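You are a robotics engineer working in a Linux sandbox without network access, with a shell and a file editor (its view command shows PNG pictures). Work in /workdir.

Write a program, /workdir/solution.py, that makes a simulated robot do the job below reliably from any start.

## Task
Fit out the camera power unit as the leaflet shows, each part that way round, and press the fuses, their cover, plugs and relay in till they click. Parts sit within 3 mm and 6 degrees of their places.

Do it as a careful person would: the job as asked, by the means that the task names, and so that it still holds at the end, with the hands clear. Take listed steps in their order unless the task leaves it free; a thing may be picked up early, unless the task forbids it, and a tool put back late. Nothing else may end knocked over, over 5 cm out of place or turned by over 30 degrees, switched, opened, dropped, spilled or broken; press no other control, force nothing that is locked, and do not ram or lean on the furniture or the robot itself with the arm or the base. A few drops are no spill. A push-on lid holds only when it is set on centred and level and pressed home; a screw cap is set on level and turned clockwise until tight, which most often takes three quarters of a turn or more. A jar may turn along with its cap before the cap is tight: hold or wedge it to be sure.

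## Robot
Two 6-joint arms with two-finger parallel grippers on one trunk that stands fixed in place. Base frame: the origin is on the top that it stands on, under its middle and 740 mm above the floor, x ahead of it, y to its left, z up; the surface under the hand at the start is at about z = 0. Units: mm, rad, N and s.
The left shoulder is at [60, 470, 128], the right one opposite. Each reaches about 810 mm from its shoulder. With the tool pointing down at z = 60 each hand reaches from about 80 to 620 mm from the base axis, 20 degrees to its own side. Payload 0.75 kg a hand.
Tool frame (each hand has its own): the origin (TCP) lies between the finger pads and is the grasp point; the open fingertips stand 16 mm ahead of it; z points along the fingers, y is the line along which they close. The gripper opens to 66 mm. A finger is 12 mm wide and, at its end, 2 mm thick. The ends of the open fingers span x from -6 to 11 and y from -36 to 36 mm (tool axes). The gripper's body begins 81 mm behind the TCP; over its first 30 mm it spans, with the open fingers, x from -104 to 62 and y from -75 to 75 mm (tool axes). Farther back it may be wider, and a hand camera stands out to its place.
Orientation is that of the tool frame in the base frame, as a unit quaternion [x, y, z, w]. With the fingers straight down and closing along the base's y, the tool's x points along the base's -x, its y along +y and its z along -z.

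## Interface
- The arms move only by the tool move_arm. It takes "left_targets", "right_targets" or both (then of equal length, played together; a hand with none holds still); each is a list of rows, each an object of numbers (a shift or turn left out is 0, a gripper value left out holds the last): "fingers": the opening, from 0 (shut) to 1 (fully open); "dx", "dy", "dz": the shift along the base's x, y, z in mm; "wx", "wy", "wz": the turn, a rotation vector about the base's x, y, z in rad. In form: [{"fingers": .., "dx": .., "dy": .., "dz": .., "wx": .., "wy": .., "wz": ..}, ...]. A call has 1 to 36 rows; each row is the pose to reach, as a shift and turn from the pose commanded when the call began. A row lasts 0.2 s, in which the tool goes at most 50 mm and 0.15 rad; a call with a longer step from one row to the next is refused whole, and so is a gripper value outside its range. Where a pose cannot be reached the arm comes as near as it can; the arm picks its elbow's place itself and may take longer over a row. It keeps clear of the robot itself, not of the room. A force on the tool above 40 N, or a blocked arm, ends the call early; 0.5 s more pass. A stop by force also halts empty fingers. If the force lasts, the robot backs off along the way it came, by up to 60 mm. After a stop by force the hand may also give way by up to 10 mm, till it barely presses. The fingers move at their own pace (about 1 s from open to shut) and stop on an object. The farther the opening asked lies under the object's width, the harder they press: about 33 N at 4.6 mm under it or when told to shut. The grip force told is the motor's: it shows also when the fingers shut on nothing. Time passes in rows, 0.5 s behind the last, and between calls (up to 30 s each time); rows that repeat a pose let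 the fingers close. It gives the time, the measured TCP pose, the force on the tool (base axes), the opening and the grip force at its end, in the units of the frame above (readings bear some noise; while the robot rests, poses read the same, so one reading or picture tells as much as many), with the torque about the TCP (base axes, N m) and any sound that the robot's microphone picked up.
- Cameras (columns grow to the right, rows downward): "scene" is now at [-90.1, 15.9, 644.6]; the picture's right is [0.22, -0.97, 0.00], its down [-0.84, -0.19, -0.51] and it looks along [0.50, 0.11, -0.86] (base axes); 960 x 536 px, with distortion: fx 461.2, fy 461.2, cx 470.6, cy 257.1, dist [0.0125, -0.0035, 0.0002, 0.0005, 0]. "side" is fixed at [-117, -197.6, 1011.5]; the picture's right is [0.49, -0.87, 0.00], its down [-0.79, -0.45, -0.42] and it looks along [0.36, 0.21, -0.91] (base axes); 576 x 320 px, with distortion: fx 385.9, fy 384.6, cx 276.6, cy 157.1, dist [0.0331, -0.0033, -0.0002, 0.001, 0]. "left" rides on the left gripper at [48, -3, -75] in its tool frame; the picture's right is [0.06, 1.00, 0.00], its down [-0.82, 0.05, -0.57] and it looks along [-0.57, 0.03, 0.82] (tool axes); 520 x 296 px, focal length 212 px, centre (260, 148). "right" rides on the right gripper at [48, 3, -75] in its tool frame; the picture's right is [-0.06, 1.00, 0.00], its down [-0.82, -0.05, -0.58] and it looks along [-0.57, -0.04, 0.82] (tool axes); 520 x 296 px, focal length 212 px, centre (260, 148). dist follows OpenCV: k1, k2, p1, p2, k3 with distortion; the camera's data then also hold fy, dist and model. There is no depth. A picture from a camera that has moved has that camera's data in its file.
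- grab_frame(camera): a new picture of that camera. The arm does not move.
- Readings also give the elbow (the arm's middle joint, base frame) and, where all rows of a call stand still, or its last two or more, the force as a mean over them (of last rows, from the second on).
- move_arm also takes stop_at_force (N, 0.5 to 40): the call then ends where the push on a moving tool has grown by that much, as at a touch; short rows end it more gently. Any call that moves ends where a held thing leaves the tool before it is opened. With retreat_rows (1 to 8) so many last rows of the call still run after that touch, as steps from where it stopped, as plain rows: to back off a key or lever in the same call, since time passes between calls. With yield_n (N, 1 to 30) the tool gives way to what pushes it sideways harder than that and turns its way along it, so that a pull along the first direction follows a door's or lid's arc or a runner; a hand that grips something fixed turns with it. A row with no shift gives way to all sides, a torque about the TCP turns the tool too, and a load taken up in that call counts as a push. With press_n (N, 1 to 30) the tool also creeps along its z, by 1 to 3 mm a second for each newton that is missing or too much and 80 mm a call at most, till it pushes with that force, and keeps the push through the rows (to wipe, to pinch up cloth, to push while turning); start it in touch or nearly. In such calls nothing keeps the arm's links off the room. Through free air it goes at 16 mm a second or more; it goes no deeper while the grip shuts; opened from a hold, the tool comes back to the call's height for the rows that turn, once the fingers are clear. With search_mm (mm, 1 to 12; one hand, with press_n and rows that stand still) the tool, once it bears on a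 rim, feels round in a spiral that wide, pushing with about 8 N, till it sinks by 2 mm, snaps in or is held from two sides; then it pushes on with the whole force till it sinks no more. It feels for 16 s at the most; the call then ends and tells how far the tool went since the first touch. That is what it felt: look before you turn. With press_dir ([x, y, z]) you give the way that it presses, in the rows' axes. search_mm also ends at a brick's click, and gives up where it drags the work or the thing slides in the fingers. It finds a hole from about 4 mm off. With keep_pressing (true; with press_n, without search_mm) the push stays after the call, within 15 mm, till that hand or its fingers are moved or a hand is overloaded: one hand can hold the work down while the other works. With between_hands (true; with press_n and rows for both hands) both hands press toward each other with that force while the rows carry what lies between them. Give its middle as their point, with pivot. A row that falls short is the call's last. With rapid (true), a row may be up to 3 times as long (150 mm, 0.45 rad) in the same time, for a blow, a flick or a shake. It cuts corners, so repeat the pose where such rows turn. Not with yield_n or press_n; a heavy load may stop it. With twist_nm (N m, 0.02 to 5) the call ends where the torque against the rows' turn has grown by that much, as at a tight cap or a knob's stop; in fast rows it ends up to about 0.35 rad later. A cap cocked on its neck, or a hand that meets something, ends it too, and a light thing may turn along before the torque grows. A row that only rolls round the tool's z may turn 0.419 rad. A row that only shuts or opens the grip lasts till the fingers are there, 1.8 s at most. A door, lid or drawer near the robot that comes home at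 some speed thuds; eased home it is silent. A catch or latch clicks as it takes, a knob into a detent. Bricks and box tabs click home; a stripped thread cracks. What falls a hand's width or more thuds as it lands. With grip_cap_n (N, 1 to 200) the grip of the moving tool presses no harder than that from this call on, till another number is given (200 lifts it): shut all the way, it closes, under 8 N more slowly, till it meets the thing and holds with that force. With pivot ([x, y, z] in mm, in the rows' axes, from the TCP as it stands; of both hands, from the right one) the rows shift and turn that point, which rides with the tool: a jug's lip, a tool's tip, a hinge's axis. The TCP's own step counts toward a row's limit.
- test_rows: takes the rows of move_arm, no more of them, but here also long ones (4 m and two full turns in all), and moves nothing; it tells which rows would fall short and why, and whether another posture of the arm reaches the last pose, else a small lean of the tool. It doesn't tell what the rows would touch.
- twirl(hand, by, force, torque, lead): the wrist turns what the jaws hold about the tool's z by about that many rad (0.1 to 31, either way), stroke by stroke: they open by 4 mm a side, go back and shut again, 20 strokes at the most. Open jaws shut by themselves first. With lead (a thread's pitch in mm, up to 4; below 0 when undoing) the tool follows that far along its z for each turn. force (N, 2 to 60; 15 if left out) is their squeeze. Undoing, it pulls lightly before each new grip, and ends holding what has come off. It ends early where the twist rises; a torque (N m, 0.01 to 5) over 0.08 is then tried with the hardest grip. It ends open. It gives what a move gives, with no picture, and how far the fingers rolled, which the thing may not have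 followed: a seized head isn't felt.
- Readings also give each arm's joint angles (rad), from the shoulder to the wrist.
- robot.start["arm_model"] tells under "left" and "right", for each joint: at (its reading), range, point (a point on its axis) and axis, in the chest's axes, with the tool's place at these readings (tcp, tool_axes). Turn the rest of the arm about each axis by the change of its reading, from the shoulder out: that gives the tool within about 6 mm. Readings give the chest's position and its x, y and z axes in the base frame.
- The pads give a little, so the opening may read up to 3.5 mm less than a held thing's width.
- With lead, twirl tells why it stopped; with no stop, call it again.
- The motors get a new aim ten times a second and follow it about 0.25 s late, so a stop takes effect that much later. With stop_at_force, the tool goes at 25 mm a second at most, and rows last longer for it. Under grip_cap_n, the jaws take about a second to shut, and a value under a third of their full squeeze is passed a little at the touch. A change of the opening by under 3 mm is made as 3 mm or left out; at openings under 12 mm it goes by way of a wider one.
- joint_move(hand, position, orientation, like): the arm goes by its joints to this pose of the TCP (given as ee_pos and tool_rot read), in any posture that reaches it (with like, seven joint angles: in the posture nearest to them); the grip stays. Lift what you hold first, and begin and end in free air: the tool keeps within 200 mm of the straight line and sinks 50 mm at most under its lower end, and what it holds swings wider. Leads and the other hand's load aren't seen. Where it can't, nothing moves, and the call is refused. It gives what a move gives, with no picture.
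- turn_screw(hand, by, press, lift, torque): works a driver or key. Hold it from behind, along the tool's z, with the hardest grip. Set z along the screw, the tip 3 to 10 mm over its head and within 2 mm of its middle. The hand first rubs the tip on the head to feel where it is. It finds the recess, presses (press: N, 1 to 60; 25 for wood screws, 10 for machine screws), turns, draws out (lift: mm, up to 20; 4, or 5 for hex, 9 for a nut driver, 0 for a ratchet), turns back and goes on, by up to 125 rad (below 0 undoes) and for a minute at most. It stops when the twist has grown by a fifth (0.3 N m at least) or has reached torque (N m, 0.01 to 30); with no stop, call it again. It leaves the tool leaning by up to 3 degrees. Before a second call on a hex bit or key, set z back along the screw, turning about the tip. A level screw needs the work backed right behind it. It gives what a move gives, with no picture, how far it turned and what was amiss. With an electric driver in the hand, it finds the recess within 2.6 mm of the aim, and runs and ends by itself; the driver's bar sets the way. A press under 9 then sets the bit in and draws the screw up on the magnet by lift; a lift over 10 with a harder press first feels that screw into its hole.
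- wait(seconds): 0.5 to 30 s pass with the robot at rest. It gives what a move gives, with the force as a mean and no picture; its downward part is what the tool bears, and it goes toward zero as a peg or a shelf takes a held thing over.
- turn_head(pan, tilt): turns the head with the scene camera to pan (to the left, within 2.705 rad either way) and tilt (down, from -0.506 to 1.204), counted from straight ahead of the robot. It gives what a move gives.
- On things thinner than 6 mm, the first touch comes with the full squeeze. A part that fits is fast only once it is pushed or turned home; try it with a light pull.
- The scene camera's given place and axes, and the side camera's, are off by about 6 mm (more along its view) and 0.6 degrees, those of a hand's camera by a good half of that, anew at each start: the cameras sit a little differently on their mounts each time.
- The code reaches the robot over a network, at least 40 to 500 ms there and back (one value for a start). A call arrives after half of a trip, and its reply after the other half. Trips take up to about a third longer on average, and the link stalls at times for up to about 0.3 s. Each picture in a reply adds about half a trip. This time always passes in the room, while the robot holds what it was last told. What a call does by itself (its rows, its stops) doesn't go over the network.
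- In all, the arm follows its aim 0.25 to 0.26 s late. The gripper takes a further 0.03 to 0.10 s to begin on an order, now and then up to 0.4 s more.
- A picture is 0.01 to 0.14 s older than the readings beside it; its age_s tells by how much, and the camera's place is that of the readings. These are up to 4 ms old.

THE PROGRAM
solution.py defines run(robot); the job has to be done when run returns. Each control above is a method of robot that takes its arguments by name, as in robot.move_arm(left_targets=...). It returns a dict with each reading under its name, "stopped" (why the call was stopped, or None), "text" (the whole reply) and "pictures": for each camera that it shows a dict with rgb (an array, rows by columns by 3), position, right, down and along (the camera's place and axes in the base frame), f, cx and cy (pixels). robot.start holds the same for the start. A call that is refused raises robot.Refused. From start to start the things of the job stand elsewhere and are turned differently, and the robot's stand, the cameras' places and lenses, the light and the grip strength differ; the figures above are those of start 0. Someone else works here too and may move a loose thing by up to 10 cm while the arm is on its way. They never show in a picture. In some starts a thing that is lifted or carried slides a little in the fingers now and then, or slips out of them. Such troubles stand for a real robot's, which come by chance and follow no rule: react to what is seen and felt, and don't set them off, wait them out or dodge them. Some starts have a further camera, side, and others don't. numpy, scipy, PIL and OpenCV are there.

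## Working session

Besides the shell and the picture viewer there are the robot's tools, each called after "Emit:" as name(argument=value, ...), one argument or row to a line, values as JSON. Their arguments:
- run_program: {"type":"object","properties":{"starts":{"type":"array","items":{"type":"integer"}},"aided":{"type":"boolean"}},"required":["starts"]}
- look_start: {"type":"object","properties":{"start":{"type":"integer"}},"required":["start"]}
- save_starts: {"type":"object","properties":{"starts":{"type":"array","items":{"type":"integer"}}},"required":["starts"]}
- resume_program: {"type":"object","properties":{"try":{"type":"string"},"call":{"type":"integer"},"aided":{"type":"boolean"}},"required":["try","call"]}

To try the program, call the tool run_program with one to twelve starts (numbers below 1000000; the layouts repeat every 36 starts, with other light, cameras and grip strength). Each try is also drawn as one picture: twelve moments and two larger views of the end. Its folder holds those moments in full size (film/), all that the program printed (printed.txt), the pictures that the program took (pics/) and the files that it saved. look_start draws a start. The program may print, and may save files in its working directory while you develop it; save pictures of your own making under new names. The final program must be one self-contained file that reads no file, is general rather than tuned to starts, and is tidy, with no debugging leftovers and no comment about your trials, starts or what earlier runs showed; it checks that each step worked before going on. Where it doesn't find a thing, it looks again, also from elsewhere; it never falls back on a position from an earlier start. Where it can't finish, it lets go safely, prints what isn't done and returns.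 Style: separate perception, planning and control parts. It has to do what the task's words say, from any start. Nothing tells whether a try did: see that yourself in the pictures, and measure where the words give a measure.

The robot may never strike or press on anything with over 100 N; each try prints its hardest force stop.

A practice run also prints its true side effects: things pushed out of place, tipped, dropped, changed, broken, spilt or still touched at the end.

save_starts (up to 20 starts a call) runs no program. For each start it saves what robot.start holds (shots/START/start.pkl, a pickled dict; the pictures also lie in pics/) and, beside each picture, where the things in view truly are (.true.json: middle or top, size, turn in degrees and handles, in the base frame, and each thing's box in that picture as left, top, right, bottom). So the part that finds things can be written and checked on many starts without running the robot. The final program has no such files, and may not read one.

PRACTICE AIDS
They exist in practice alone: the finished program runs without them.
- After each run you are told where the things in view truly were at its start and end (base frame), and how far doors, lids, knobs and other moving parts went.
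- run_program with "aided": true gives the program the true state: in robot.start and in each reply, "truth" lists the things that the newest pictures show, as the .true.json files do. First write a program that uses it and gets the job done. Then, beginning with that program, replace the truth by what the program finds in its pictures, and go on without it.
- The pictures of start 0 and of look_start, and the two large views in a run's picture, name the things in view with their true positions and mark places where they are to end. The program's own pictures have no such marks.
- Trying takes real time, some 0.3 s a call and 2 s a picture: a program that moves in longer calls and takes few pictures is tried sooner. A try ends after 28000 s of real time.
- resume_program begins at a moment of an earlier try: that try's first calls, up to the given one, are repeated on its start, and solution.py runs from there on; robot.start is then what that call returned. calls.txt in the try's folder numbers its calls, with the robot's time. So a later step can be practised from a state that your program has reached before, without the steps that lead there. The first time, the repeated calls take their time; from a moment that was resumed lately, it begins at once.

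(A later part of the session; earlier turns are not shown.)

```bash
cd /workdir; cat src/44_parts.py dev/devtools.py dev/kv.py dev/tr.sh; dev/tr.sh runs/019_start0 150 70 170
```

```text
def resting_poses(kind, degrees, every_way=True):
    """Poses over the origin in which a part may rest, so many degrees apart."""
    sides = [(turn(1, np.pi / 2), 360)] if kind.small else [(np.eye(4), 360 // kind.ways_round)]
    if every_way and kind.small and kind.shape.size.min() > 8:
        sides += [(np.eye(4), 360 // kind.ways_round), (DOWN, 360 // kind.ways_round)]
        sides += [(turn(0, np.pi / 2), 360)] * (kind.ways_round < 4)
    return [resting(kind.shape, turn(2, yaw * DEG) @ side) for side, span in sides for yaw in range(0, span, degrees)]


def crossing(pictures, points):
    """Where the cameras' lines of sight to these points come closest to each other."""
    normal, wanted = np.eye(3) * 1e-3, np.mean(points, axis=0) * 1e-3
    for picture, point in zip(pictures, points):
        ray = unit(point - picture.pose[:3, 3])
        normal, wanted = normal + np.eye(3) - np.outer(ray, ray), wanted + point - ray * (ray @ point)
    return np.linalg.solve(normal, wanted)


def likeness(picture, shape, pose):
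    """How well the fine detail round a thing agrees with its drawing, from -1 to 1."""
    pixel, depth = picture.project(apply(pose, shape.centre))
    span = np.linalg.norm(shape.size) * picture.focal / max(depth, 50)
    zoom = min(2.0, 110 / span)
    view = picture.crop(pixel, int(0.6 * span * zoom) + 6, zoom)
    size = len(view.hidden)
    depth, drawing = view.render(shape, pose, np.indices((size, size))[::-1].reshape(2, -1).T)
    mask = (cv2.dilate(np.isfinite(depth).reshape(size, size).astype("u1"), np.ones((7, 7))) > 0)
    mask &= cv2.dilate(view.hidden.astype("u1"), np.ones((5, 5))) == 0
    drawing = cv2.GaussianBlur(drawing.reshape(size, size, 3).astype("f4"), (0, 0), 0.6 * max(1, zoom))
    seen, drawn = (np.tanh((image - cv2.GaussianBlur(image, (0, 0), 3.5))[mask] / 14).ravel() for image in (view.colours, drawing))
    return float(seen @ drawn / (np.linalg.norm(seen) * np.linalg.norm(drawn) + 1e-6))


def recognise(pictures, kind, point, reach):
    """Finds a part near a point in pictures from several sides.

    Gives its likeness, its lead over the best pose that would be fitted another way round, and the fit.
    """
    shape, guesses = kind.shape, resting_poses(kind, 15 if kind.small else 8)
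    guesses = [shift(point[0], point[1], max(0.0, point[2] - apply(guesses[0], shape.centre)[2])) @ guess for guess in guesses]
    matches = list(zip(*(match_looks(picture, shape, guesses, reach) for picture in pictures)))
    starts = []
    for match in sorted(matches, key=lambda match: -sum(score for score, _ in match)):
        centres = [apply(pose, shape.centre) for _, pose in match]
        pose = shift(*(crossing(pictures, centres) - centres[0])) @ match[0][1]
        if all(np.linalg.norm(step_between(other, pose)[3:]) > 0.5 for other in starts):
            starts.append(pose)
        if len(starts) == 4:
            break

    def judge(start):
        fit = fit_edges(pictures, shape, start, belief(5, [0.12, 0.12, 0.2] if kind.small else [0.01, 0.01, 0.1]), (5, 4, 3, 2, 2))
        return np.mean([likeness(picture, shape, fit.pose) for picture in pictures]), fit

    options = [judge(start) for start in starts]
    best, body = max(options, key=lambda option: option[0])[1].pose, shift(*(shape.low[0] + shape.high[0]) / 2)
    options.append(judge(best @ body @ turn(int(abs(best[2, :3]).argmax()), np.pi) @ inverse(body)))
    score, fit = max(options, key=lambda option: option[0])
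    alike = [fit.pose @ turn(2, 2 * np.pi * way / kind.ways_round) for way in range(kind.ways_round)]
    rivals = [other for other, rival in options if min(np.linalg.norm(step_between(pose, rival.pose)[3:]) for pose in alike) > 0.5]
    return score, score - max(rivals, default=0.0), fit


def fit_closely(picture, shape, pose, shifts, turns, axes=np.eye(3)):
    """A fit of a part in front of other things, near a pose whose body is known to these deviations."""
    prior = held_at(belief(shifts, turns, axes), pose[:3, :3] @ (shape.low[0] + shape.high[0]) / 2)
    fit = fit_edges([picture], shape, pose, prior, (5, 4, 3, 2), edges_in_clutter)
    return fit_edges([picture], shape, fit.pose, prior, (2, 2), edges_as_seen, pose)


def evidence(picture, shape, pose):
    """How clearly the picture has the thing's edges at this pose, from -1 to 1."""
    each = edge_evidence(picture, shape, pose)
    return float(each.sum() / (len(each) + 5))


def fit_held(picture, tool, shape, held, doubt):
    """Where a held part is: it lies flat on the pads, and may have slid or swung between them."""
    return fit_closely(picture, shape, tool @ inverse(held), [doubt, 0.4, doubt], [0.01, 0.02, 0.01], tool[:3, :3])


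import pickle,time,os,builtins
np.set_printoptions(precision=1,suppress=True,linewidth=220)
_T0=time.time(); _N=[0]; _R=[None]; D=np.array([1,1,1,57,57,57]); STATE=None
def trace(*a):
    with open('trace.txt','a') as f: print('%4d %4d %3d'%(time.time()-_T0,_R[0].n if _R[0] else 0,_N[0]),*[round(float(x),2) if isinstance(x,(float,np.floating)) else x for x in a],file=f)
def keep(name,picture=None,items=(),**more):
    _N[0]+=1; os.makedirs('keep',exist_ok=True); d=dict(more,truth=_R[0].truth)
    if picture is not None: d.update(colours=picture.colours.astype('f2'),focal=picture.focal,centre=picture.centre,pose=picture.pose,hidden=np.packbits(picture.hidden),items=list(items))
    pickle.dump(d,open('keep/%03d_%s.pkl'%(_N[0],name.replace(' ','_')),'wb')); return _N[0]
def trace_text(reply):
    odd=[l for l in reply.get('text','').splitlines() if not l.startswith(('clock','left_','right_','chest','head pan','stops so far','hardest press','left joints allow','right joints allow','taken'))]
    if odd: trace('TEXT',' | '.join(odd).replace('; the commanded pose is now the measured one','')[:300])
class Counted:
    def __init__(s,robot): s._r=robot; s.n=0; s.start=robot.start; s.Refused=robot.Refused; s.truth=None; _R[0]=s
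    def __getattr__(s,name):
        f=getattr(s._r,name)
        def g(*a,**k):
            s.n+=1; r=f(*a,**k)
            if name=='grab_frame': s.truth=r.get('truth')
            return r
        return g
NAMES={'supply':'supply module','battery':'backup battery','plug':'output plug','relay':'blue relay'}
def truth_note(job,part):
    T=_R[0].truth
    if not T: return ''
    ch=[t for t in T if t['name']=='power unit chassis']; ts=[t for t in T if t['name']==NAMES.get(part.kind.name,part.kind.name)]
    if not ts or not ch: return ''
    C=shift(*ch[0]['centre'][:2])@turn(2,ch[0]['yaw']*DEG+np.pi/2); want=apply(C@part.seat,part.shape.centre)
    t=min(ts,key=lambda t:np.linalg.norm(np.array(t['centre'])-want)); return 'TRUE %s y%d t%d'%((np.array(t['centre'])-want).round(1),t['yaw'],t.get('tilt',0))
def _pack(t): return ({id(STAND):'stand',id(LEAFLET):'leaflet'}.get(id(t.shape)) or [(l,h,(60,60,60)) for l,h in zip(t.shape.low,t.shape.high)],t.pose,t.doubt)
def _unpack(b,T,u): return Thing(STAND if b=='stand' else LEAFLET if b=='leaflet' else Shape(b,50),T,u)
def checkpoint(name,job):
    c,s=job.cell,job.scene; n=_R[0].n; os.makedirs('keep',exist_ok=True)
    d=dict(n=n,N=_N[0],arms={h:dict(errors=a.kinematics.errors,mount=a.kinematics.mount,fs=a.friction.state.copy(),fd=a.friction.doubt.copy(),aim=a.aim,sure=a.sure,sounds=list(a.sounds)) for h,a in c.arms.items()},
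           cal=set(c.calibrated),parked=set(c.parked),chassis=s.chassis.pose,step=s.camera_step,tones=None if s.first_tones is None else s.first_tones.astype('f2'),
           parts=[(p.pose,p.doubt,p.seat,p.seated,p.done,p.last_seen) for p in s.parts],scenery=[_pack(t) for t in s.scenery],clutter=[_pack(t) for t in s.clutter])
    pickle.dump(d,open('keep/state_%d.pkl'%n,'wb')); trace('CHECKPOINT',n,name)
def restore(job,path):
    d=pickle.load(open(path,'rb')); c,s=job.cell,job.scene; s.chassis.pose=d['chassis']; c.calibrated,c.parked=d['cal'],d['parked']; s.camera_step=d['step']
    s.first_tones=None if d['tones'] is None else d['tones'].astype('f4')
    for h,x in d['arms'].items():
        a=c.arms[h]; a.kinematics.errors,a.kinematics.mount,a.friction.state,a.friction.doubt,a.aim,a.sure,a.sounds=x['errors'],x['mount'],x['fs'],x['fd'],x['aim'],x['sure'],x['sounds']
    for p,x in zip(s.parts,d['parts']): p.pose,p.doubt,p.seat,p.seated,p.done,p.last_seen=x
    s.scenery=[_unpack(*x) for x in d['scenery']]; s.clutter=[_unpack(*x) for x in d['clutter']]
    return d
def resumed(job):
    if STATE: d=restore(job,STATE); _R[0].n=d['n']; _N[0]=d['N']
    return job
"""kv.py run-dir span(0=whole) cols overlay numbers..."""
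from lib import *
S=shapes(); run=sys.argv[1]; span=float(sys.argv[2]); ims=[]; lab=[]
for n in sys.argv[5:]:
    for f in sorted(glob.glob(f'{run}/keep/{int(n):03d}_*' if n.isdigit() else f'{run}/keep/*{n}*')):
        d=load(f); it=[(S[k],T) for k,T in d['items'] if T is not None]; ov=it if sys.argv[4]=='1' else []
        if span: ims.append(zoomed(d['p'],apply(it[0][1],it[0][0].centre),span,ov,120))
        else: ims.append(draw(d['p'],ov,1.5 if int(sys.argv[3])<3 else 1)[::-1,::-1].copy())
        lab.append(os.path.basename(f)[:-4])
mont(ims,int(sys.argv[3]),1,False,labels=lab)
#!/bin/bash
# tr.sh dir [from-line] [lines] [width]
tail -n +${2:-1} $1/trace.txt | head -n ${3:-1000} | sed 's/np.float64//g; s/  */ /g; s/\[ /[/g; s/ \]/]/g; s/-0\.\([] ]\)/0\1/g; s/\([0-9]\)\.\([] ]\)/\1\2/g' | cut -c1-${4:-190}
 465 282 60 chassis 0.91 135 [0 0 0.5 -0.1 0 0]
 465 282 60 off seat [3.4 -0.2 22 -1.2 0 0.3] [0.8 -1.1 6.1] TRUE [3.4 0.3 23.8] y91 t2
 467 284 60 held 17.7 0.74 26 [0.1 -0.1 0 0 0.2 0] ev 0.43
 468 284 61 chassis 0.83 116 [0.1 0.1 0.1 -0.1 0 0]
 468 284 61 off seat [-0.8 0 14 0.7 0.3 0.2] [0 1.4 4.4] TRUE [-0.6 0.3 15.8] y91 t1
 474 289 61 lowered 0.0 [-0.2 -0.4 4 -0.6 -0.6 -0.2] [-12.8 15.2 12.5]
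 495 290 61 TEXT the left tool went since the first touch: [-0.7, 3.3, -0.7]
 496 291 61 held 17.9 0.61 20 [-0.1 0 -0.1 0.1 0.1 -0.2] ev 0.35
 496 291 62 chassis 0.89 119 [0.1 0 0 0.1 0 0]
 496 291 62 off seat [-0.8 2.7 3.5 -1.7 -1.8 -1] [2.5 7.4 15.3] TRUE [-0.6 2.3 6.9] y90 t12
 504 297 62 chassis 0.87 202 [0.1 -0.4 0.1 0.1 -0.1 0]
 504 297 62 inspect orange fuse 0.41 17 [1.1 0.2 4.9 -1.1 0.4 -0.1] ev [0.2 0.2 0.3] TRUE [-11.6 11.3 2.9] y-180 t90
 508 303 63 push 4 [-2 1.8 -3.6 0.5 0.5 0.1] [-0.4 1.5 5.6]
 510 304 63 push 8 [-2 1.6 -4.2 0.5 0.4 0.1] [0.1 1.1 10.2]
 511 305 63 push 12 [-2.6 1.3 -5.1 0.5 0.6 0.1] [-0.7 -1.9 12]
 512 306 63 push 16 [-2.5 0.8 -5.5 0.5 0.5 0.1] [-1.1 -1.3 14.8]
 514 307 63 push 20 [-3 0.9 -5.5 0.4 0.6 0.1] [0.9 -3 18.3]
 515 308 63 push 24 [-3.1 0.9 -5.6 0.3 0.8 0.1] [-1.3 -0.5 21.8]
 516 309 63 push 28 [-3.1 1 -5.9 0.3 0.8 0.1] [3 -8.5 29.2]
 519 312 63 chassis 0.89 209 [0 -0.1 -0.1 0 0 0]
 519 312 63 inspect orange fuse 0.39 16 [0.8 -0.2 6.4 -0.5 -0.6 0.1] ev [0.1 0.3 0.3] TRUE [-11.6 12.3 2.9] y-172 t90
 519 312 64 TROUBLE it does not click in
 519 312 64 CHECKPOINT 312 fit orange fuse
 520 314 64 chassis 0.89 197 [-0.1 0.2 0 0 0 0]
 520 314 64 inspect orange fuse 0.44 18 [0.9 -0.3 6.4 -0.2 -0.7 0.5] ev [0.1 0.3 0.3] TRUE [-11.6 12.3 2.9] y-172 t90
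 520 314 65 TROUBLE it is not in its seat
 520 314 65 CHECKPOINT 314 fit orange fuse
 526 318 66 chassis from the head 0.96 242 [-0.2 0 0 0 0 -0.1]
 528 318 66 spotted fuse 92 (217 311) plug 95 (436 -197) plug 92 (450 129) red 90 (394 -113) rela 88 (172 8) plug 83 (346 -161) plug 83 (452 33) oran 44 (303 134)
 535 322 66 located orange fuse left score 0.17 lead 0.04 tint 0.45 0.32 25 [294.5 136.1 20.9] [-1 0 -0.3] was [303.7 134.3 2.5]
 541 325 66 located orange fuse left score 0.13 lead 0.02 tint 0.13 0.36 27 [290.4 139.6 23.2] [-1 -0.2 -0.1] was [303.7 134.3 2.5]
 541 325 69 TROUBLE it is not where it seemed to be
 542 326 69 CHECKPOINT 326 fit orange fuse
 546 329 70 chassis from the head 0.96 241 [0 0 0 0 0 0]
 548 329 70 spotted fuse 92 (219 312) plug 95 (436 -197) plug 92 (450 129) red 90 (394 -113) rela 88 (171 8) plug 83 (346 -161) plug 83 (452 33) oran 39 (275 115)
 555 333 70 located orange fuse left score 0.22 lead 0.1 tint 0.69 0.28 18 [282.8 115.6 -0.8] [-1 -0.3 -0.1] was [275.6 115.7 2.5]
 559 335 70 located orange fuse left score 0.34 lead 0.01 tint 0.65 0.56 44 [278.4 116.2 7.3] [-1 0.1 0] was [275.6 115.7 2.5]
 559 335 73 TROUBLE it is not where it seemed to be
 559 335 73 CHECKPOINT 335 fit orange fuse
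 565 339 74 chassis from the head 0.96 241 [0 0 0 0 0 0]
 568 339 74 spotted fuse 92 (219 312) plug 95 (436 -197) plug 91 (450 129) red 90 (394 -113) rela 88 (171 8) plug 83 (346 -161) plug 83 (452 33) oran 35 (276 85)
 575 343 74 located orange fuse left score 0.39 lead 0.03 tint 0.21 0.73 37 [279 80.6 6.6] [-1 0 0] was [276.2 85.6 2.5]
 578 345 74 located orange fuse left score 0.34 lead 0.0 tint 0.19 0.55 42 [272.4 80.9 7.2] [-1 0.1 0] was [276.2 85.6 2.5]
 578 345 77 TROUBLE it is not where it seemed to be
 578 345 77 CHECKPOINT 345 fit orange fuse
 585 349 78 chassis from the head 0.96 240 [0 0 0 0 0 0]
 587 349 78 spotted fuse 92 (219 312) plug 95 (436 -197) plug 92 (450 129) red 90 (394 -113) rela 88 (172 8) plug 83 (346 -161) plug 83 (452 33)
 591 351 79 spotted
 597 354 80 spotted oran 50 (291 175)
 606 359 80 located orange fuse left score 0.14 lead 0.02 tint 0.04 0.35 21 [297.1 180.5 1.6] [-1 -0.1 0] was [291.8 175.3 2.6]
 611 361 80 located orange fuse left score 0.11 lead 0.05 tint 0.03 0.15 14 [297.5 172.5 -12.6] [-1 -0.1 0] was [291.8 175.3 2.6]
 611 361 83 TROUBLE it is not where it seemed to be
 611 361 83 CHECKPOINT 361 fit orange fuse
 617 365 84 chassis from the head 0.96 241 [0 0 0 0 0 0]
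 619 365 84 spotted fuse 92 (219 312) plug 95 (436 -197) plug 92 (450 129) red 91 (394 -113) rela 88 (171 8) plug 83 (346 -161) plug 83 (452 33)
 624 367 85 spotted
 629 370 86 spotted
 635 373 87 spotted
 641 376 88 spotted
 644 378 89 spotted
 646 380 90 spotted
 649 382 91 spotted
 651 384 92 spotted
 658 387 93 spotted
 661 389 94 spotted
 663 391 95 spotted
 666 393 96 spotted
 669 395 97 spotted
 673 397 98 spotted
 675 399 99 spotted
```

```bash
cd /workdir; dev/tr.sh runs/019_start0 60 92 170 | grep -v '^ *[0-9]* [0-9]* [0-9]* \(chassis\|spotted\|located\|pick\|above\|down\|shut\|neigh\)'; for s in 4 5; do echo == $s; dev/tr.sh runs/019_start$s 1 200 170 | grep -A12 -m1 'inspect battery' | head -14; done
```

```text
 261 148 29 held 17.9 0.97 34 [-0.3 0 0.4 0.1 0.4 -0.1] ev 0.67
 272 151 30 held 17.9 0.86 32 [0.2 0 -0.1 0 0.5 -0.1] ev 0.58
 272 151 31 off seat [-0.3 -0.1 20.7 0.9 0.1 0.4] [0.8 -2.8 5.2] TRUE [-0.4 -0.7 23.8] y-89 t2
 274 153 31 held 17.9 0.81 30 [0.3 0 -0.1 0 0.6 0] ev 0.51
 274 153 32 off seat [-0.5 1.1 13.5 0.5 0.2 -0.2] [2.7 -7.6 0.5] TRUE [-0.4 0.3 16.8] y-90 t2
 279 158 32 lowered 0.0 [-0.6 -0.1 4.1 -0.3 0 -0.3] [-12 16.4 5]
 293 159 32 TEXT the left tool went since the first touch: [0.9, 0.3, -1.2]
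 294 160 32 held 17.9 0.81 30 [0.1 0 -0.2 0.1 0.2 0] ev 0.46
 294 160 33 off seat [0.8 0.6 2.5 -1 -0.3 3.9] [7.1 -17.3 13.5] TRUE [0.6 -0.7 4.9] y-86 t1
 301 166 33 inspect purple fuse 0.95 39 [-0.2 -0.1 4.9 0.6 0.4 2] ev [0.7 0.7 0.7] TRUE [0.6 0.3 4.9] y-86 t1
 305 172 34 push 4 [1 -1 4.9 -0.3 -0.2 -0.1] [-1.7 0.1 15.6]
 306 173 34 push 8 [0.8 -0.1 2.5 -0.2 -0.2 -0.1] [3.6 -3.5 17.2]
 307 174 34 push 12 [0.7 -0.1 2.5 -0.2 -0.2 -0.2] [3.3 -3.4 22.4]
 308 175 34 push 16 [0.7 -0.1 2.4 -0.3 -0.2 -0.3] [-0.8 1.2 23.2]
 310 176 34 push 20 [0.7 -0.1 2.3 -0.3 -0.4 -0.4] [5.4 -4.8 35.7]
 312 179 34 inspect purple fuse 0.93 40 [-0.3 0 2.3 -0.1 0.8 1.9] ev [0.6 0.6 0.6] TRUE [0.6 0.3 1.9] y-86 t0
 312 179 35 TROUBLE it does not click in
 312 179 35 CHECKPOINT 179 fit purple fuse
 314 181 35 inspect purple fuse 0.93 40 [-0.1 -0.7 0.9 -0.6 0.7 2.5] ev [0.6 0.6 0.6] TRUE [0.6 0.3 1.9] y-86 t0
 318 187 36 push 4 [-0.1 -0.6 2.2 -0.2 0 -0.3] [-3.3 1.7 11.9]
 319 188 36 push 8 [-0.1 -0.6 2.2 -0.1 -0.1 -0.3] [2.2 -3.5 18]
 320 189 36 push 12 [-0.2 -0.5 2.1 -0.3 -0.1 -0.3] [2.3 -4.1 20.7]
 321 190 36 push 16 [-0.4 -0.5 2 -0.3 -0.1 -0.3] [2.6 -3.2 24.9]
 322 191 36 TEXT heard: snap
 322 191 36 push 20 [-0.3 -0.3 -0.4 -0.2 0 0] [8.4 -10.6 27.5]
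 325 194 36 inspect purple fuse 0.85 35 [-0.4 0 0 -1.3 0.6 1.2] ev [0.5 0.6 0.4] TRUE [0.6 0.3 -0.1] y-87 t1
 325 194 37 CHECKPOINT 194 fit pink fuse
 346 209 41 held 17.9 0.95 36 [-0.8 0.1 0.8 0.2 -0.5 -0.5] ev 0.73
 356 212 42 held 17.9 0.72 26 [0 0 0.1 0.1 0.4 -0.3] ev 0.53
 356 212 43 off seat [1.8 1.6 19.6 0 0.3 0.6] [2.2 -0.2 5.9] TRUE [2 2.3 19.8] y92 t1
 358 214 43 held 17.9 0.76 29 [0 0 0 0.1 0.2 -0.3] ev 0.52
 358 214 44 off seat [-0.9 -0.3 14.2 0.2 0.3 -0.2] [2.4 0.3 5.4] TRUE [-1 0.3 14.8] y91 t1
 364 219 44 lowered 0.0 [-0.3 -2.3 3.8 -0.9 -0.5 -0.5] [-6.3 5.6 14.5]
 379 220 44 TEXT the left tool went since the first touch: [-1.6, 1.6, -1.1]
 380 221 44 held 17.9 0.65 26 [0.3 0 0 -0.1 -0.6 0.1] ev 0.47
 380 221 45 off seat [-1.6 -1.7 3.3 -1.4 -1.7 3.6] [-13.1 3.6 21.8] TRUE [0 -0.7 4.9] y94 t4
 387 227 45 inspect pink fuse 1.0 41 [0.1 0.1 4.9 2.5 -0.2 2.4] ev [0.7 0.7 0.7] TRUE [0 -0.7 4.9] y94 t3
 391 233 46 push 4 [-1.1 -2.2 4.4 -0.3 0 -0.2] [0.7 -0.9 15.6]
 392 234 46 push 8 [-0.6 -0.1 1.8 0.1 0.4 -0.3] [-2.5 3.5 14.9]
 393 235 46 push 12 [-0.2 0 1.5 -0.1 0.2 -0.6] [4 -4.9 24.7]
 394 236 46 TEXT heard: snap
 394 236 46 push 16 [-1 0.4 -0.7 -0.1 0.2 -0.2] [-1.2 1 21.3]
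 396 239 46 inspect pink fuse 0.93 38 [-0.4 1 -0.7 2.4 0.5 1.8] ev [0.7 0.7 0.7] TRUE [0 -0.7 -1.1] y93 t0
 396 239 47 CHECKPOINT 239 fit orange fuse
 429 259 53 held 17.9 0.89 34 [-0.1 0 0.5 0 -0.5 -0.3] ev 0.65
 433 261 54 held 17.9 0.97 38 [-0.1 0.1 0 -0.1 0.5 0] ev 0.75
 456 279 58 held 17.7 0.91 31 [-0.3 0.1 0 0.1 -0.5 -0.2] ev 0.6
 465 282 59 held 17.7 0.74 26 [0.3 -0.1 0.2 0 1.1 0] ev 0.44
 465 282 60 off seat [3.4 -0.2 22 -1.2 0 0.3] [0.8 -1.1 6.1] TRUE [3.4 0.3 23.8] y91 t2
== 4
== 5
```

```bash
cd /workdir; cat src/40_vision.py
```

```text
# ======================================================================================
# Perception
# ======================================================================================

class Picture:
    """A picture without distortion, as brightness and two colour differences that are zero on the table."""

    def __init__(self, colours, focal, centre, pose, hidden=None):
        self.colours, self.focal, self.centre, self.pose = colours, focal, centre, pose
        self.hidden = np.zeros(colours.shape[:2], bool) if hidden is None else hidden

    @classmethod
    def develop(cls, shot):
        rgb, centre = np.asarray(shot["rgb"], "f4"), np.array([shot["cx"], shot["cy"]]) - 0.5
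        if shot.get("dist") is not None:
            lens = np.array([[shot["f"], 0, centre[0]], [0, shot.get("fy", shot["f"]), centre[1]], [0, 0, 1]])
            pinhole = np.array([[shot["f"], 0, centre[0]], [0, shot["f"], centre[1]], [0, 0, 1]])
            rgb = cv2.undistort(rgb, lens, np.array(shot["dist"], float), None, pinhole)
        pixels = rgb[::3, ::3].reshape(-1, 3)
        grey = (pixels.min(1) > 0.72 * pixels.max(1)) & (pixels.min(1) > 90) & (pixels.max(1) < 252)
        if grey.sum() > 200:
            pixels = pixels[grey]
            pixels = pixels[pixels.sum(1) >= np.median(pixels.sum(1))]
            tint = np.median(pixels / pixels.mean(1, keepdims=True), axis=0)
            rgb = np.minimum(rgb / tint, 255 / tint.max())
        axes = Rotation.from_matrix(np.c_[shot["right"], shot["down"], shot["along"]]).as_matrix()
        return cls((rgb @ OPPONENT.T).astype("f4"), shot["f"], centre, make_pose(shot["position"], axes))

    def project(self, points):
        """The pixels and depths of points."""
        local = (np.asarray(points, float) - self.pose[:3, 3]) @ self.pose[:3, :3]
        return local[..., :2] / np.maximum(local[..., 2:], 1) * self.focal + self.centre, local[..., 2]

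    def rays(self, pixels):
        slopes = (np.asarray(pixels, float) - self.centre) / self.focal
        return slopes @ self.pose[:3, :2].T + self.pose[:3, 2]

    def point_at(self, pixels, height):
        """Where the rays of these pixels come down to a height."""
        rays = self.rays(pixels)
        return self.pose[:3, 3] + rays * (height - self.pose[2, 3]) / np.minimum(rays[..., 2:], -1e-3)

    def shows(self, points, margin=3):
        pixels, depth = self.project(points)
        limit = np.array(self.hidden.shape[::-1]) - 1
        inside = (depth > 20) & np.all((pixels >= margin) & (pixels <= limit - margin), axis=-1)
        pixels = np.clip(np.round(pixels), 0, limit).astype(int)
        return inside & ~self.hidden[pixels[..., 1], pixels[..., 0]]

    def sample(self, pixels, image=None):
        image = self.colours if image is None else image
        if not len(pixels):
            return np.zeros(pixels.shape[:-1] + image.shape[2:])
        values = cv2.remap(image, pixels.reshape(len(pixels), -1, 2).astype("f4"), None, cv2.INTER_LINEAR,
                           borderMode=cv2.BORDER_REPLICATE)
        return values.reshape(pixels.shape[:-1] + image.shape[2:])

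    def crop(self, pixel, half, zoom):
        """The square of 2 * half + 1 pixels round a pixel, after zooming; what is hidden looks like table."""
        offsets = np.arange(-half, half + 1) / zoom
        grid = pixel + np.stack(np.meshgrid(offsets, offsets), -1)
        source = cv2.GaussianBlur(self.colours, (0, 0), 0.45 / zoom) if zoom < 0.8 else self.colours
        colours = self.sample(grid, source)
        hidden = self.sample(grid, np.pad(self.hidden[1:-1, 1:-1], 1, constant_values=True).astype("f4")) > 0.5
        if not hidden.all():
            colours[hidden] = np.percentile(colours[~hidden, 0], 60), 0, 0
        return Picture(colours, self.focal * zoom, (self.centre - pixel) * zoom + half, self.pose, hidden)

    def mask_of(self, things, margin=3):
        """The pixels that the things fill; a thing of few boxes goes by each box, any other by its bounds."""
        mask = np.zeros(self.hidden.shape, "u1")
        for thing in things:
            shape = thing.shape
            for bounds in np.stack([shape.low, shape.high], 1) if len(shape.low) < 7 else [shape.bounds]:
                pixels, depth = self.project(apply(thing.pose, corners_of(bounds)))
                if depth.min() > 5:
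                    cv2.fillConvexPoly(mask, cv2.convexHull(np.round(pixels).astype("i4")), 1)
        return cv2.dilate(mask, np.ones((2 * margin + 1,) * 2)) > 0

    def without(self, things):
        """The same picture with these things hidden."""
        return Picture(self.colours, self.focal, self.centre, self.pose, self.hidden | self.mask_of(things))

    def render(self, shape, pose, pixels):
        """The depths and colours that a thing on the table would give these pixels."""
        depth, hit, face = shape.cast(apply(inverse(pose), self.pose[:3, 3]), self.rays(pixels) @ pose[:3, :3])
        colours = shape.colours[hit] * (1 - shape.shade * (1 - abs(pose[2, face])))[:, None]
        colours[np.isinf(depth)] = OPPONENT @ TABLE
        return depth, colours

    def slopes(self, pose, points, normals):
        """How far the points' pixels go along the normals, for each part of a step of the thing's pose."""
        pixels, depth = self.project(points)
        sideways = np.c_[normals * self.focal, -np.sum(normals * (pixels - self.centre), 1)] / depth[:, None]
        sideways = sideways @ self.pose[:3, :3].T
        return np.c_[sideways, np.cross(points - pose[:3, 3], sideways)]


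def match_looks(picture, shape, poses, reach, width=44):
    """Draws the thing at each pose and slides it by up to reach over the picture; gives (likeness, pose) for each."""
    pixel, depth = picture.project(np.mean([apply(pose, shape.centre) for pose in poses], axis=0))
    scale = picture.focal / max(depth, 50)
    zoom = min(2.0, width / (np.linalg.norm(shape.size) * scale))
    slide = int(reach * scale * zoom) + 2
    view = picture.crop(pixel, width + slide, zoom)
    found = []
    for pose in poses:
        corners = view.project(apply(pose, shape.corners))[0]
        low = np.clip(corners.min(0) - 3, slide, 2 * width + slide - 4).astype(int)
        high = np.clip(corners.max(0) + 5, low + 4, 2 * width + slide + 1).astype(int)
        grid = np.stack(np.meshgrid(np.arange(low[0], high[0]), np.arange(low[1], high[1])), -1)
        depth, colours = view.render(shape, pose, grid.reshape(-1, 2))
        drawing = cv2.GaussianBlur(colours.reshape(grid.shape[:2] + (3,)).astype("f4"), (0, 0), 0.6 * max(1, zoom))
        outline = cv2.dilate(np.isfinite(depth).reshape(grid.shape[:2]).astype("f4"), np.ones((7, 7)))
        window = view.colours[low[1] - slide:high[1] + slide, low[0] - slide:high[0] + slide]
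        scores = cv2.matchTemplate(window, drawing, cv2.TM_CCOEFF_NORMED, mask=outline)
        _, score, _, best = cv2.minMaxLoc(np.nan_to_num(scores, nan=-1, posinf=-1, neginf=-1))
        centre = apply(pose, shape.centre)
        pixel, depth = view.project(centre)
        ray = view.rays(pixel + best - slide)
        level = ray[2] < -0.35 * np.linalg.norm(ray)
        there = view.point_at(pixel + best - slide, centre[2]) if level else view.pose[:3, 3] + ray * depth
        found.append((score, shift(*(there - centre)) @ pose))
    return found


@dataclass
class Edges:
    """Points of a thing's edges in one picture, the way across each, and the change of colour that way."""
    points: np.ndarray
    normals: np.ndarray
    tangents: np.ndarray
    contrasts: np.ndarray

    def only(self, chosen):
        return Edges(self.points[chosen], self.normals[chosen], self.tangents[chosen], self.contrasts[chosen])


def visible_edges(picture, shape, pose):
    """The edge points that the picture can show, with their pixels and what the drawing has across each."""
    points = apply(pose, shape.points)
    keep = np.flatnonzero(picture.shows(points))
    pixels, depth = picture.project(points[keep])
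    tangents = picture.project(points[keep] + shape.tangents[keep] @ pose[:3, :3].T)[0] - pixels
    front = (picture.render(shape, pose, pixels)[0] > depth - 0.5) & (np.linalg.norm(tangents, axis=1) > 0.4)
    pixels, tangents = pixels[front], tangents[front]
    normals = unit(tangents[:, ::-1] * [1, -1])
    drawn = [picture.render(shape, pose, pixels + normals * gap) for gap in (-1.8, -0.25, 0.25, 1.8)]
    return Edges(shape.points[keep[front]], normals, tangents, drawn[2][1] - drawn[1][1]), pixels, *zip(*drawn)


def lone(colours):
    """Where the drawing has a clear edge with no other close beside it."""
    before, contrast, after = np.linalg.norm(np.diff(colours, axis=0), axis=2)
    return (contrast > 9) & (np.maximum(before, after) < 0.35 * contrast)


def drawn_edges(picture, shape, pose):
    """The edges with the contrasts that the thing has on the table."""
    edges, _, _, colours = visible_edges(picture, shape, pose)
    return edges.only(lone(colours))


def edges_in_clutter(picture, shape, pose):
    """The edges with the contrasts that the thing has against what the picture shows behind it."""
    edges, pixels, depths, colours = visible_edges(picture, shape, pose)
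    for depth, colour, gap in zip(depths, colours, (-3, -3, 3, 3)):
        colour[np.isinf(depth)] = picture.sample(pixels + edges.normals * gap)[np.isinf(depth)]
    edges.contrasts = colours[2] - colours[1]
    return edges.only(lone(colours))


def edges_as_seen(picture, shape, pose):
    """All edges, each with the contrast that the picture has there: glare and bare metal turn any other round."""
    edges, pixels, depths, colours = visible_edges(picture, shape, pose)
    for depth, colour in zip(depths, colours):
        colour[np.isinf(depth)] = 300, 0, 0
    edges.contrasts = picture.sample(pixels + 1.2 * edges.normals) - picture.sample(pixels - 1.2 * edges.normals)
    return edges.only(lone(colours))


def find_edges(picture, pixels, edges, reach):
    """Looks across each expected edge: where the picture's own edge is, and how strong."""
    offsets = np.arange(-reach - 1.5, reach + 1.51, 0.5)
    across = offsets[:, None, None] * edges.normals[:, None, None]
    along = np.linspace(-0.9, 0.9, 5)[:, None] * edges.tangents[:, None, None]
    profile = np.einsum("noac,nc->no", picture.sample(pixels[:, None, None] + across + along), unit(edges.contrasts)) / 5
    rise = (profile[:, 4:] - profile[:, :-4] + profile[:, 3:-1] - profile[:, 1:-3]) / 3
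    peaks = (rise[:, 1:-1] > rise[:, :-2]) & (rise[:, 1:-1] >= rise[:, 2:])
    enough = 0.5 * np.linalg.norm(edges.contrasts, axis=1, keepdims=True)
    scores = np.where(peaks, np.minimum(rise[:, 1:-1], enough) * np.exp(-1.4 * (offsets[3:-3] / reach) ** 2), -1)
    each, best = np.arange(len(pixels)), scores.argmax(1)
    before, peak, after = (rise[each, best + i] for i in range(3))
    offset = offsets[3:-3][best] + np.clip(0.25 * (before - after) / np.minimum(before - 2 * peak + after, -1e-6), -0.5, 0.5)
    return pixels + edges.normals * offset[:, None], np.where(scores.max(1) > 0, peak, 0)


@dataclass
class Fit:
    pose: np.ndarray
    information: np.ndarray = field(default_factory=lambda: np.zeros((6, 6)))
    share: float = 0.0
    count: int = 0


def fit_edges(pictures, shape, pose, prior, reaches=(4, 3, 2, 2), expect=drawn_edges, anchor=None):
    """Moves the thing till its edges lie on those of the pictures; share tells how many of them then do."""
    start, fit = pose if anchor is None else anchor, Fit(pose)
    for reach in reaches:
        seen = []
        for picture in pictures:
            edges = expect(picture, shape, pose)
            if len(edges.points):
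                seen.append((picture, edges, *find_edges(picture, picture.project(apply(pose, edges.points))[0], edges, reach)))
        if not seen:
            return Fit(pose)
        strength = np.concatenate([entry[3] for entry in seen])
        for _ in range(4):
            misses, slopes = [], []
            for picture, edges, pixels, _ in seen:
                points = apply(pose, edges.points)
                misses.append(np.sum((pixels - picture.project(points)[0]) * edges.normals, 1))
                slopes.append(picture.slopes(pose, points, edges.normals))
            misses, slopes = np.concatenate(misses), np.vstack(slopes)
            weights = 4 * strength ** 2 / (strength ** 2 + 36) / (1 + (misses / (0.35 * reach)) ** 2) ** 2
            information = slopes.T @ (slopes * weights[:, None])
            pose = moved(pose, np.linalg.solve(information + prior,
                                               slopes.T @ (weights * misses) - prior @ step_between(start, pose)))
        agree = (abs(misses) < 0.8) & (strength > 3)
        fit = Fit(pose, information, float(agree.mean()), int(agree.sum()))
    return fit


def slide_edges(picture, shape, pose, reach, rolls=(0.0,)):
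    """The pose after the slide and roll of the whole picture, by up to reach pixels, that suits the edges best."""
    edges = drawn_edges(picture, shape, pose)
    if len(edges.points) < 10:
        return pose
    pixels, depth = picture.project(apply(pose, edges.points))
    smooth, steps = cv2.GaussianBlur(picture.colours, (0, 0), 1.8), np.arange(-reach, reach + 1, 3.0)
    slides, enough = np.stack(np.meshgrid(steps, steps), -1).reshape(-1, 2), 0.3 * np.linalg.norm(edges.contrasts, axis=1) + 7
    options = []
    for roll in rolls:
        rolled = picture.centre + (pixels - picture.centre) @ turn(2, roll)[:2, :2].T
        ahead, behind = (picture.sample((rolled + gap * edges.normals)[:, None] + slides, smooth) for gap in (2, -2))
        scores = np.tanh(np.einsum("nsc,nc->ns", ahead - behind, unit(edges.contrasts)) / enough[:, None]).sum(0)
        options.append((scores.max(), roll, *slides[scores.argmax()]))
    _, roll, right, down = max(options)
    step = shift(*np.multiply((right, down), np.median(depth) / picture.focal)) @ turn(2, roll)
    return picture.pose @ step @ inverse(picture.pose) @ pose



def edge_evidence(picture, shape, pose):
    """For each of the thing's edge points, how clearly the picture has an edge that runs that way there: -1 to 1."""
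    edges = edges_as_seen(picture, shape, pose)
    along = unit(edges.tangents)[:, None]
    pixels = picture.project(apply(pose, edges.points))[0][:, None] + np.array([[-0.7], [0.0], [0.7]]) * edges.tangents[:, None]
    across, beside = (np.sum((picture.sample(pixels + 0.8 * way) - picture.sample(pixels - 0.8 * way)) ** 2, axis=2).mean(1)
                      for way in (edges.normals[:, None], along))
    return (across - beside) / (across + beside + 60)
```

```bash
cd /workdir; for s in 4 5; do echo == $s; dev/tr.sh runs/019_start$s 1 200 170 | grep -A22 -m1 'pick battery' | head -30; done
```

```text
== 4
 156 67 14 pick battery left cost 0.0 gap 57.1 depth 22.0 width 43.1 [0 0 -1] 
 162 70 14 above 0.62 30 [0.3 0.8 -0.5 -0.1 0 -0.1] like 0.72 ev 0.68
 164 73 15 down [0.7 0.6 -0.4 0.2 -0.3 -0.1] [-0.2 1.5 5.2]
 165 74 15 shut 42.5 [0.6 0.2 -0.9 0.1 -0.2 0.2]
 167 76 15 held 42.5 0.68 26 [-1.3 0 -0.3 -0.1 -0.1 -0.2] ev 0.71
 176 79 16 held 42.5 0.39 15 [1.2 0 0.6 0.1 1.6 -1] ev 0.24
 176 79 17 chassis 0.89 40 [0.1 0.5 0.7 0.6 0.1 0.2]
 176 79 17 off seat [-0.8 1 18.9 1.5 0.1 0.8] [0.9 -1.6 1.1] TRUE [-1.1 2 15.9] y-90 t0
 178 81 17 held 42.5 0.45 17 [1.3 0.4 0.8 0.2 1.4 -0.6] ev 0.24
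 178 81 18 chassis 0.89 34 [-0.1 0.1 0.6 0.3 0.1 0.1]
 178 81 18 off seat [-0.3 -1.3 15 -0.4 -0.1 -0.5] [10 -17.2 -5] TRUE [-1.1 -1 11.9] y-91 t1
 185 87 18 lowered -2.5 [0.5 -0.3 2.8 -0.3 -0.1 0.1] [3.2 -3.5 10.6]
 198 88 18 TEXT the left tool went since the first touch: [-1.0, 0.5, 0.2]
 199 89 18 held 42.5 0.18 7 [-0.1 0 0.5 0 -0.4 1.1] ev -0.03
 199 89 19 chassis 0.85 28 [0.1 -0.1 0.2 0.1 0 0]
 199 89 19 off seat [-1.6 0.1 3.5 -2.8 -1.2 -1.8] [10.1 -9.9 2.2] TRUE [-1.1 1 -0.1] y-90 t1
 202 92 19 held 42.5 0.21 8 [0.3 0 0.6 0.1 0.6 1.2] ev 0.01
 202 92 20 chassis 0.8 37 [-0.4 0.7 0.1 0.1 -0.1 0]
 202 92 20 off seat [-7.3 -1.9 22.3 -1.6 -0.4 -2.1] [2 -3.6 -4.7] TRUE [-7.1 -1 19.9] y-91 t0
 204 94 20 held 42.5 0.47 18 [1.6 0.6 1.1 0.5 2.4 0] ev 0.3
 204 94 21 chassis 0.86 32 [-0.3 -0.4 0.3 0.1 0.1 0]
 204 94 21 off seat [0.2 0.5 12.3 1.6 0.4 0.9] [-9.9 13.8 -5.1] TRUE [-1.1 2 9.9] y-89 t2
 211 100 21 lowered -2.5 [0.4 -0.9 2.3 -0.3 -0.4 -0.2] [8.1 -7.7 12.9]
== 5
 168 76 18 pick battery left cost 0.0 gap 57.1 depth 22.0 width 43.1 [0 0 -1] 
 171 78 18 above 0.57 28 [-0.8 -0.3 -0.2 -0.1 0.1 -0.3] like 0.66 ev 0.62
 173 81 19 down [0.9 0.4 -0.2 0 0 0] [2 0.7 7.1]
 174 82 19 shut 42.8 [0.7 -0.2 -0.5 0 0 -0.1]
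 177 84 19 held 42.8 0.67 26 [-0.4 -0.1 0.4 0.1 0.3 0.1] ev 0.67
 182 86 20 held 42.8 0.79 31 [0.4 -0.1 -0.3 0.2 0.7 0.1] ev 0.72
 182 86 21 chassis 0.88 44 [-0.3 0.3 -0.3 0 -0.1 0.3]
 182 86 21 off seat [-2.2 -0.6 23.1 0.8 0.5 -0.2] [2.3 -1.8 0.9] TRUE [-3.1 2 23.9] y-90 t1
 184 88 21 held 42.8 0.82 32 [0.1 -0.1 0.1 0.2 0.3 -0.2] ev 0.73
 184 88 22 chassis 0.93 41 [0.1 0.1 0.6 0.3 0.5 -0.1]
 184 88 22 off seat [0.7 1.9 14 -0.6 -0.8 0.1] [2.8 -2.8 1.9] TRUE [0.9 4 14.9] y-90 t1
 191 94 22 lowered -2.5 [-0.7 -1.6 -0.4 -0.4 -0.5 -0.1] [2.3 -4.2 5.5]
 192 95 22 held 42.8 0.85 33 [0.2 0 0 0.1 0.3 -0.2] ev 0.72
 192 95 23 chassis 0.95 40 [0.2 0.1 -0.1 0.1 -0.1 -0.1]
 192 95 23 off seat [-1.1 -1 -0.5 -0.4 -0.4 -0.1] [2.3 -4.2 5.5] TRUE [-1.1 1 0.9] y-90 t1
 199 100 23 chassis 0.95 20 [0.3 -0.5 -0.4 -0.1 -0.2 -0.1]
 199 100 23 TROUBLE the chassis is not where it was
 199 100 23 CHECKPOINT 100 fit battery
 200 102 23 chassis 0.81 22 [0.2 -0.5 -0.5 -0.2 -0.2 -0.1]
 200 102 23 TROUBLE the chassis is not where it was
 200 102 23 CHECKPOINT 102 fit battery
 201 104 23 chassis 0.75 21 [0.1 -0.6 -0.1 0 0 -0.1]
 201 104 23 TROUBLE the chassis is not where it was
```

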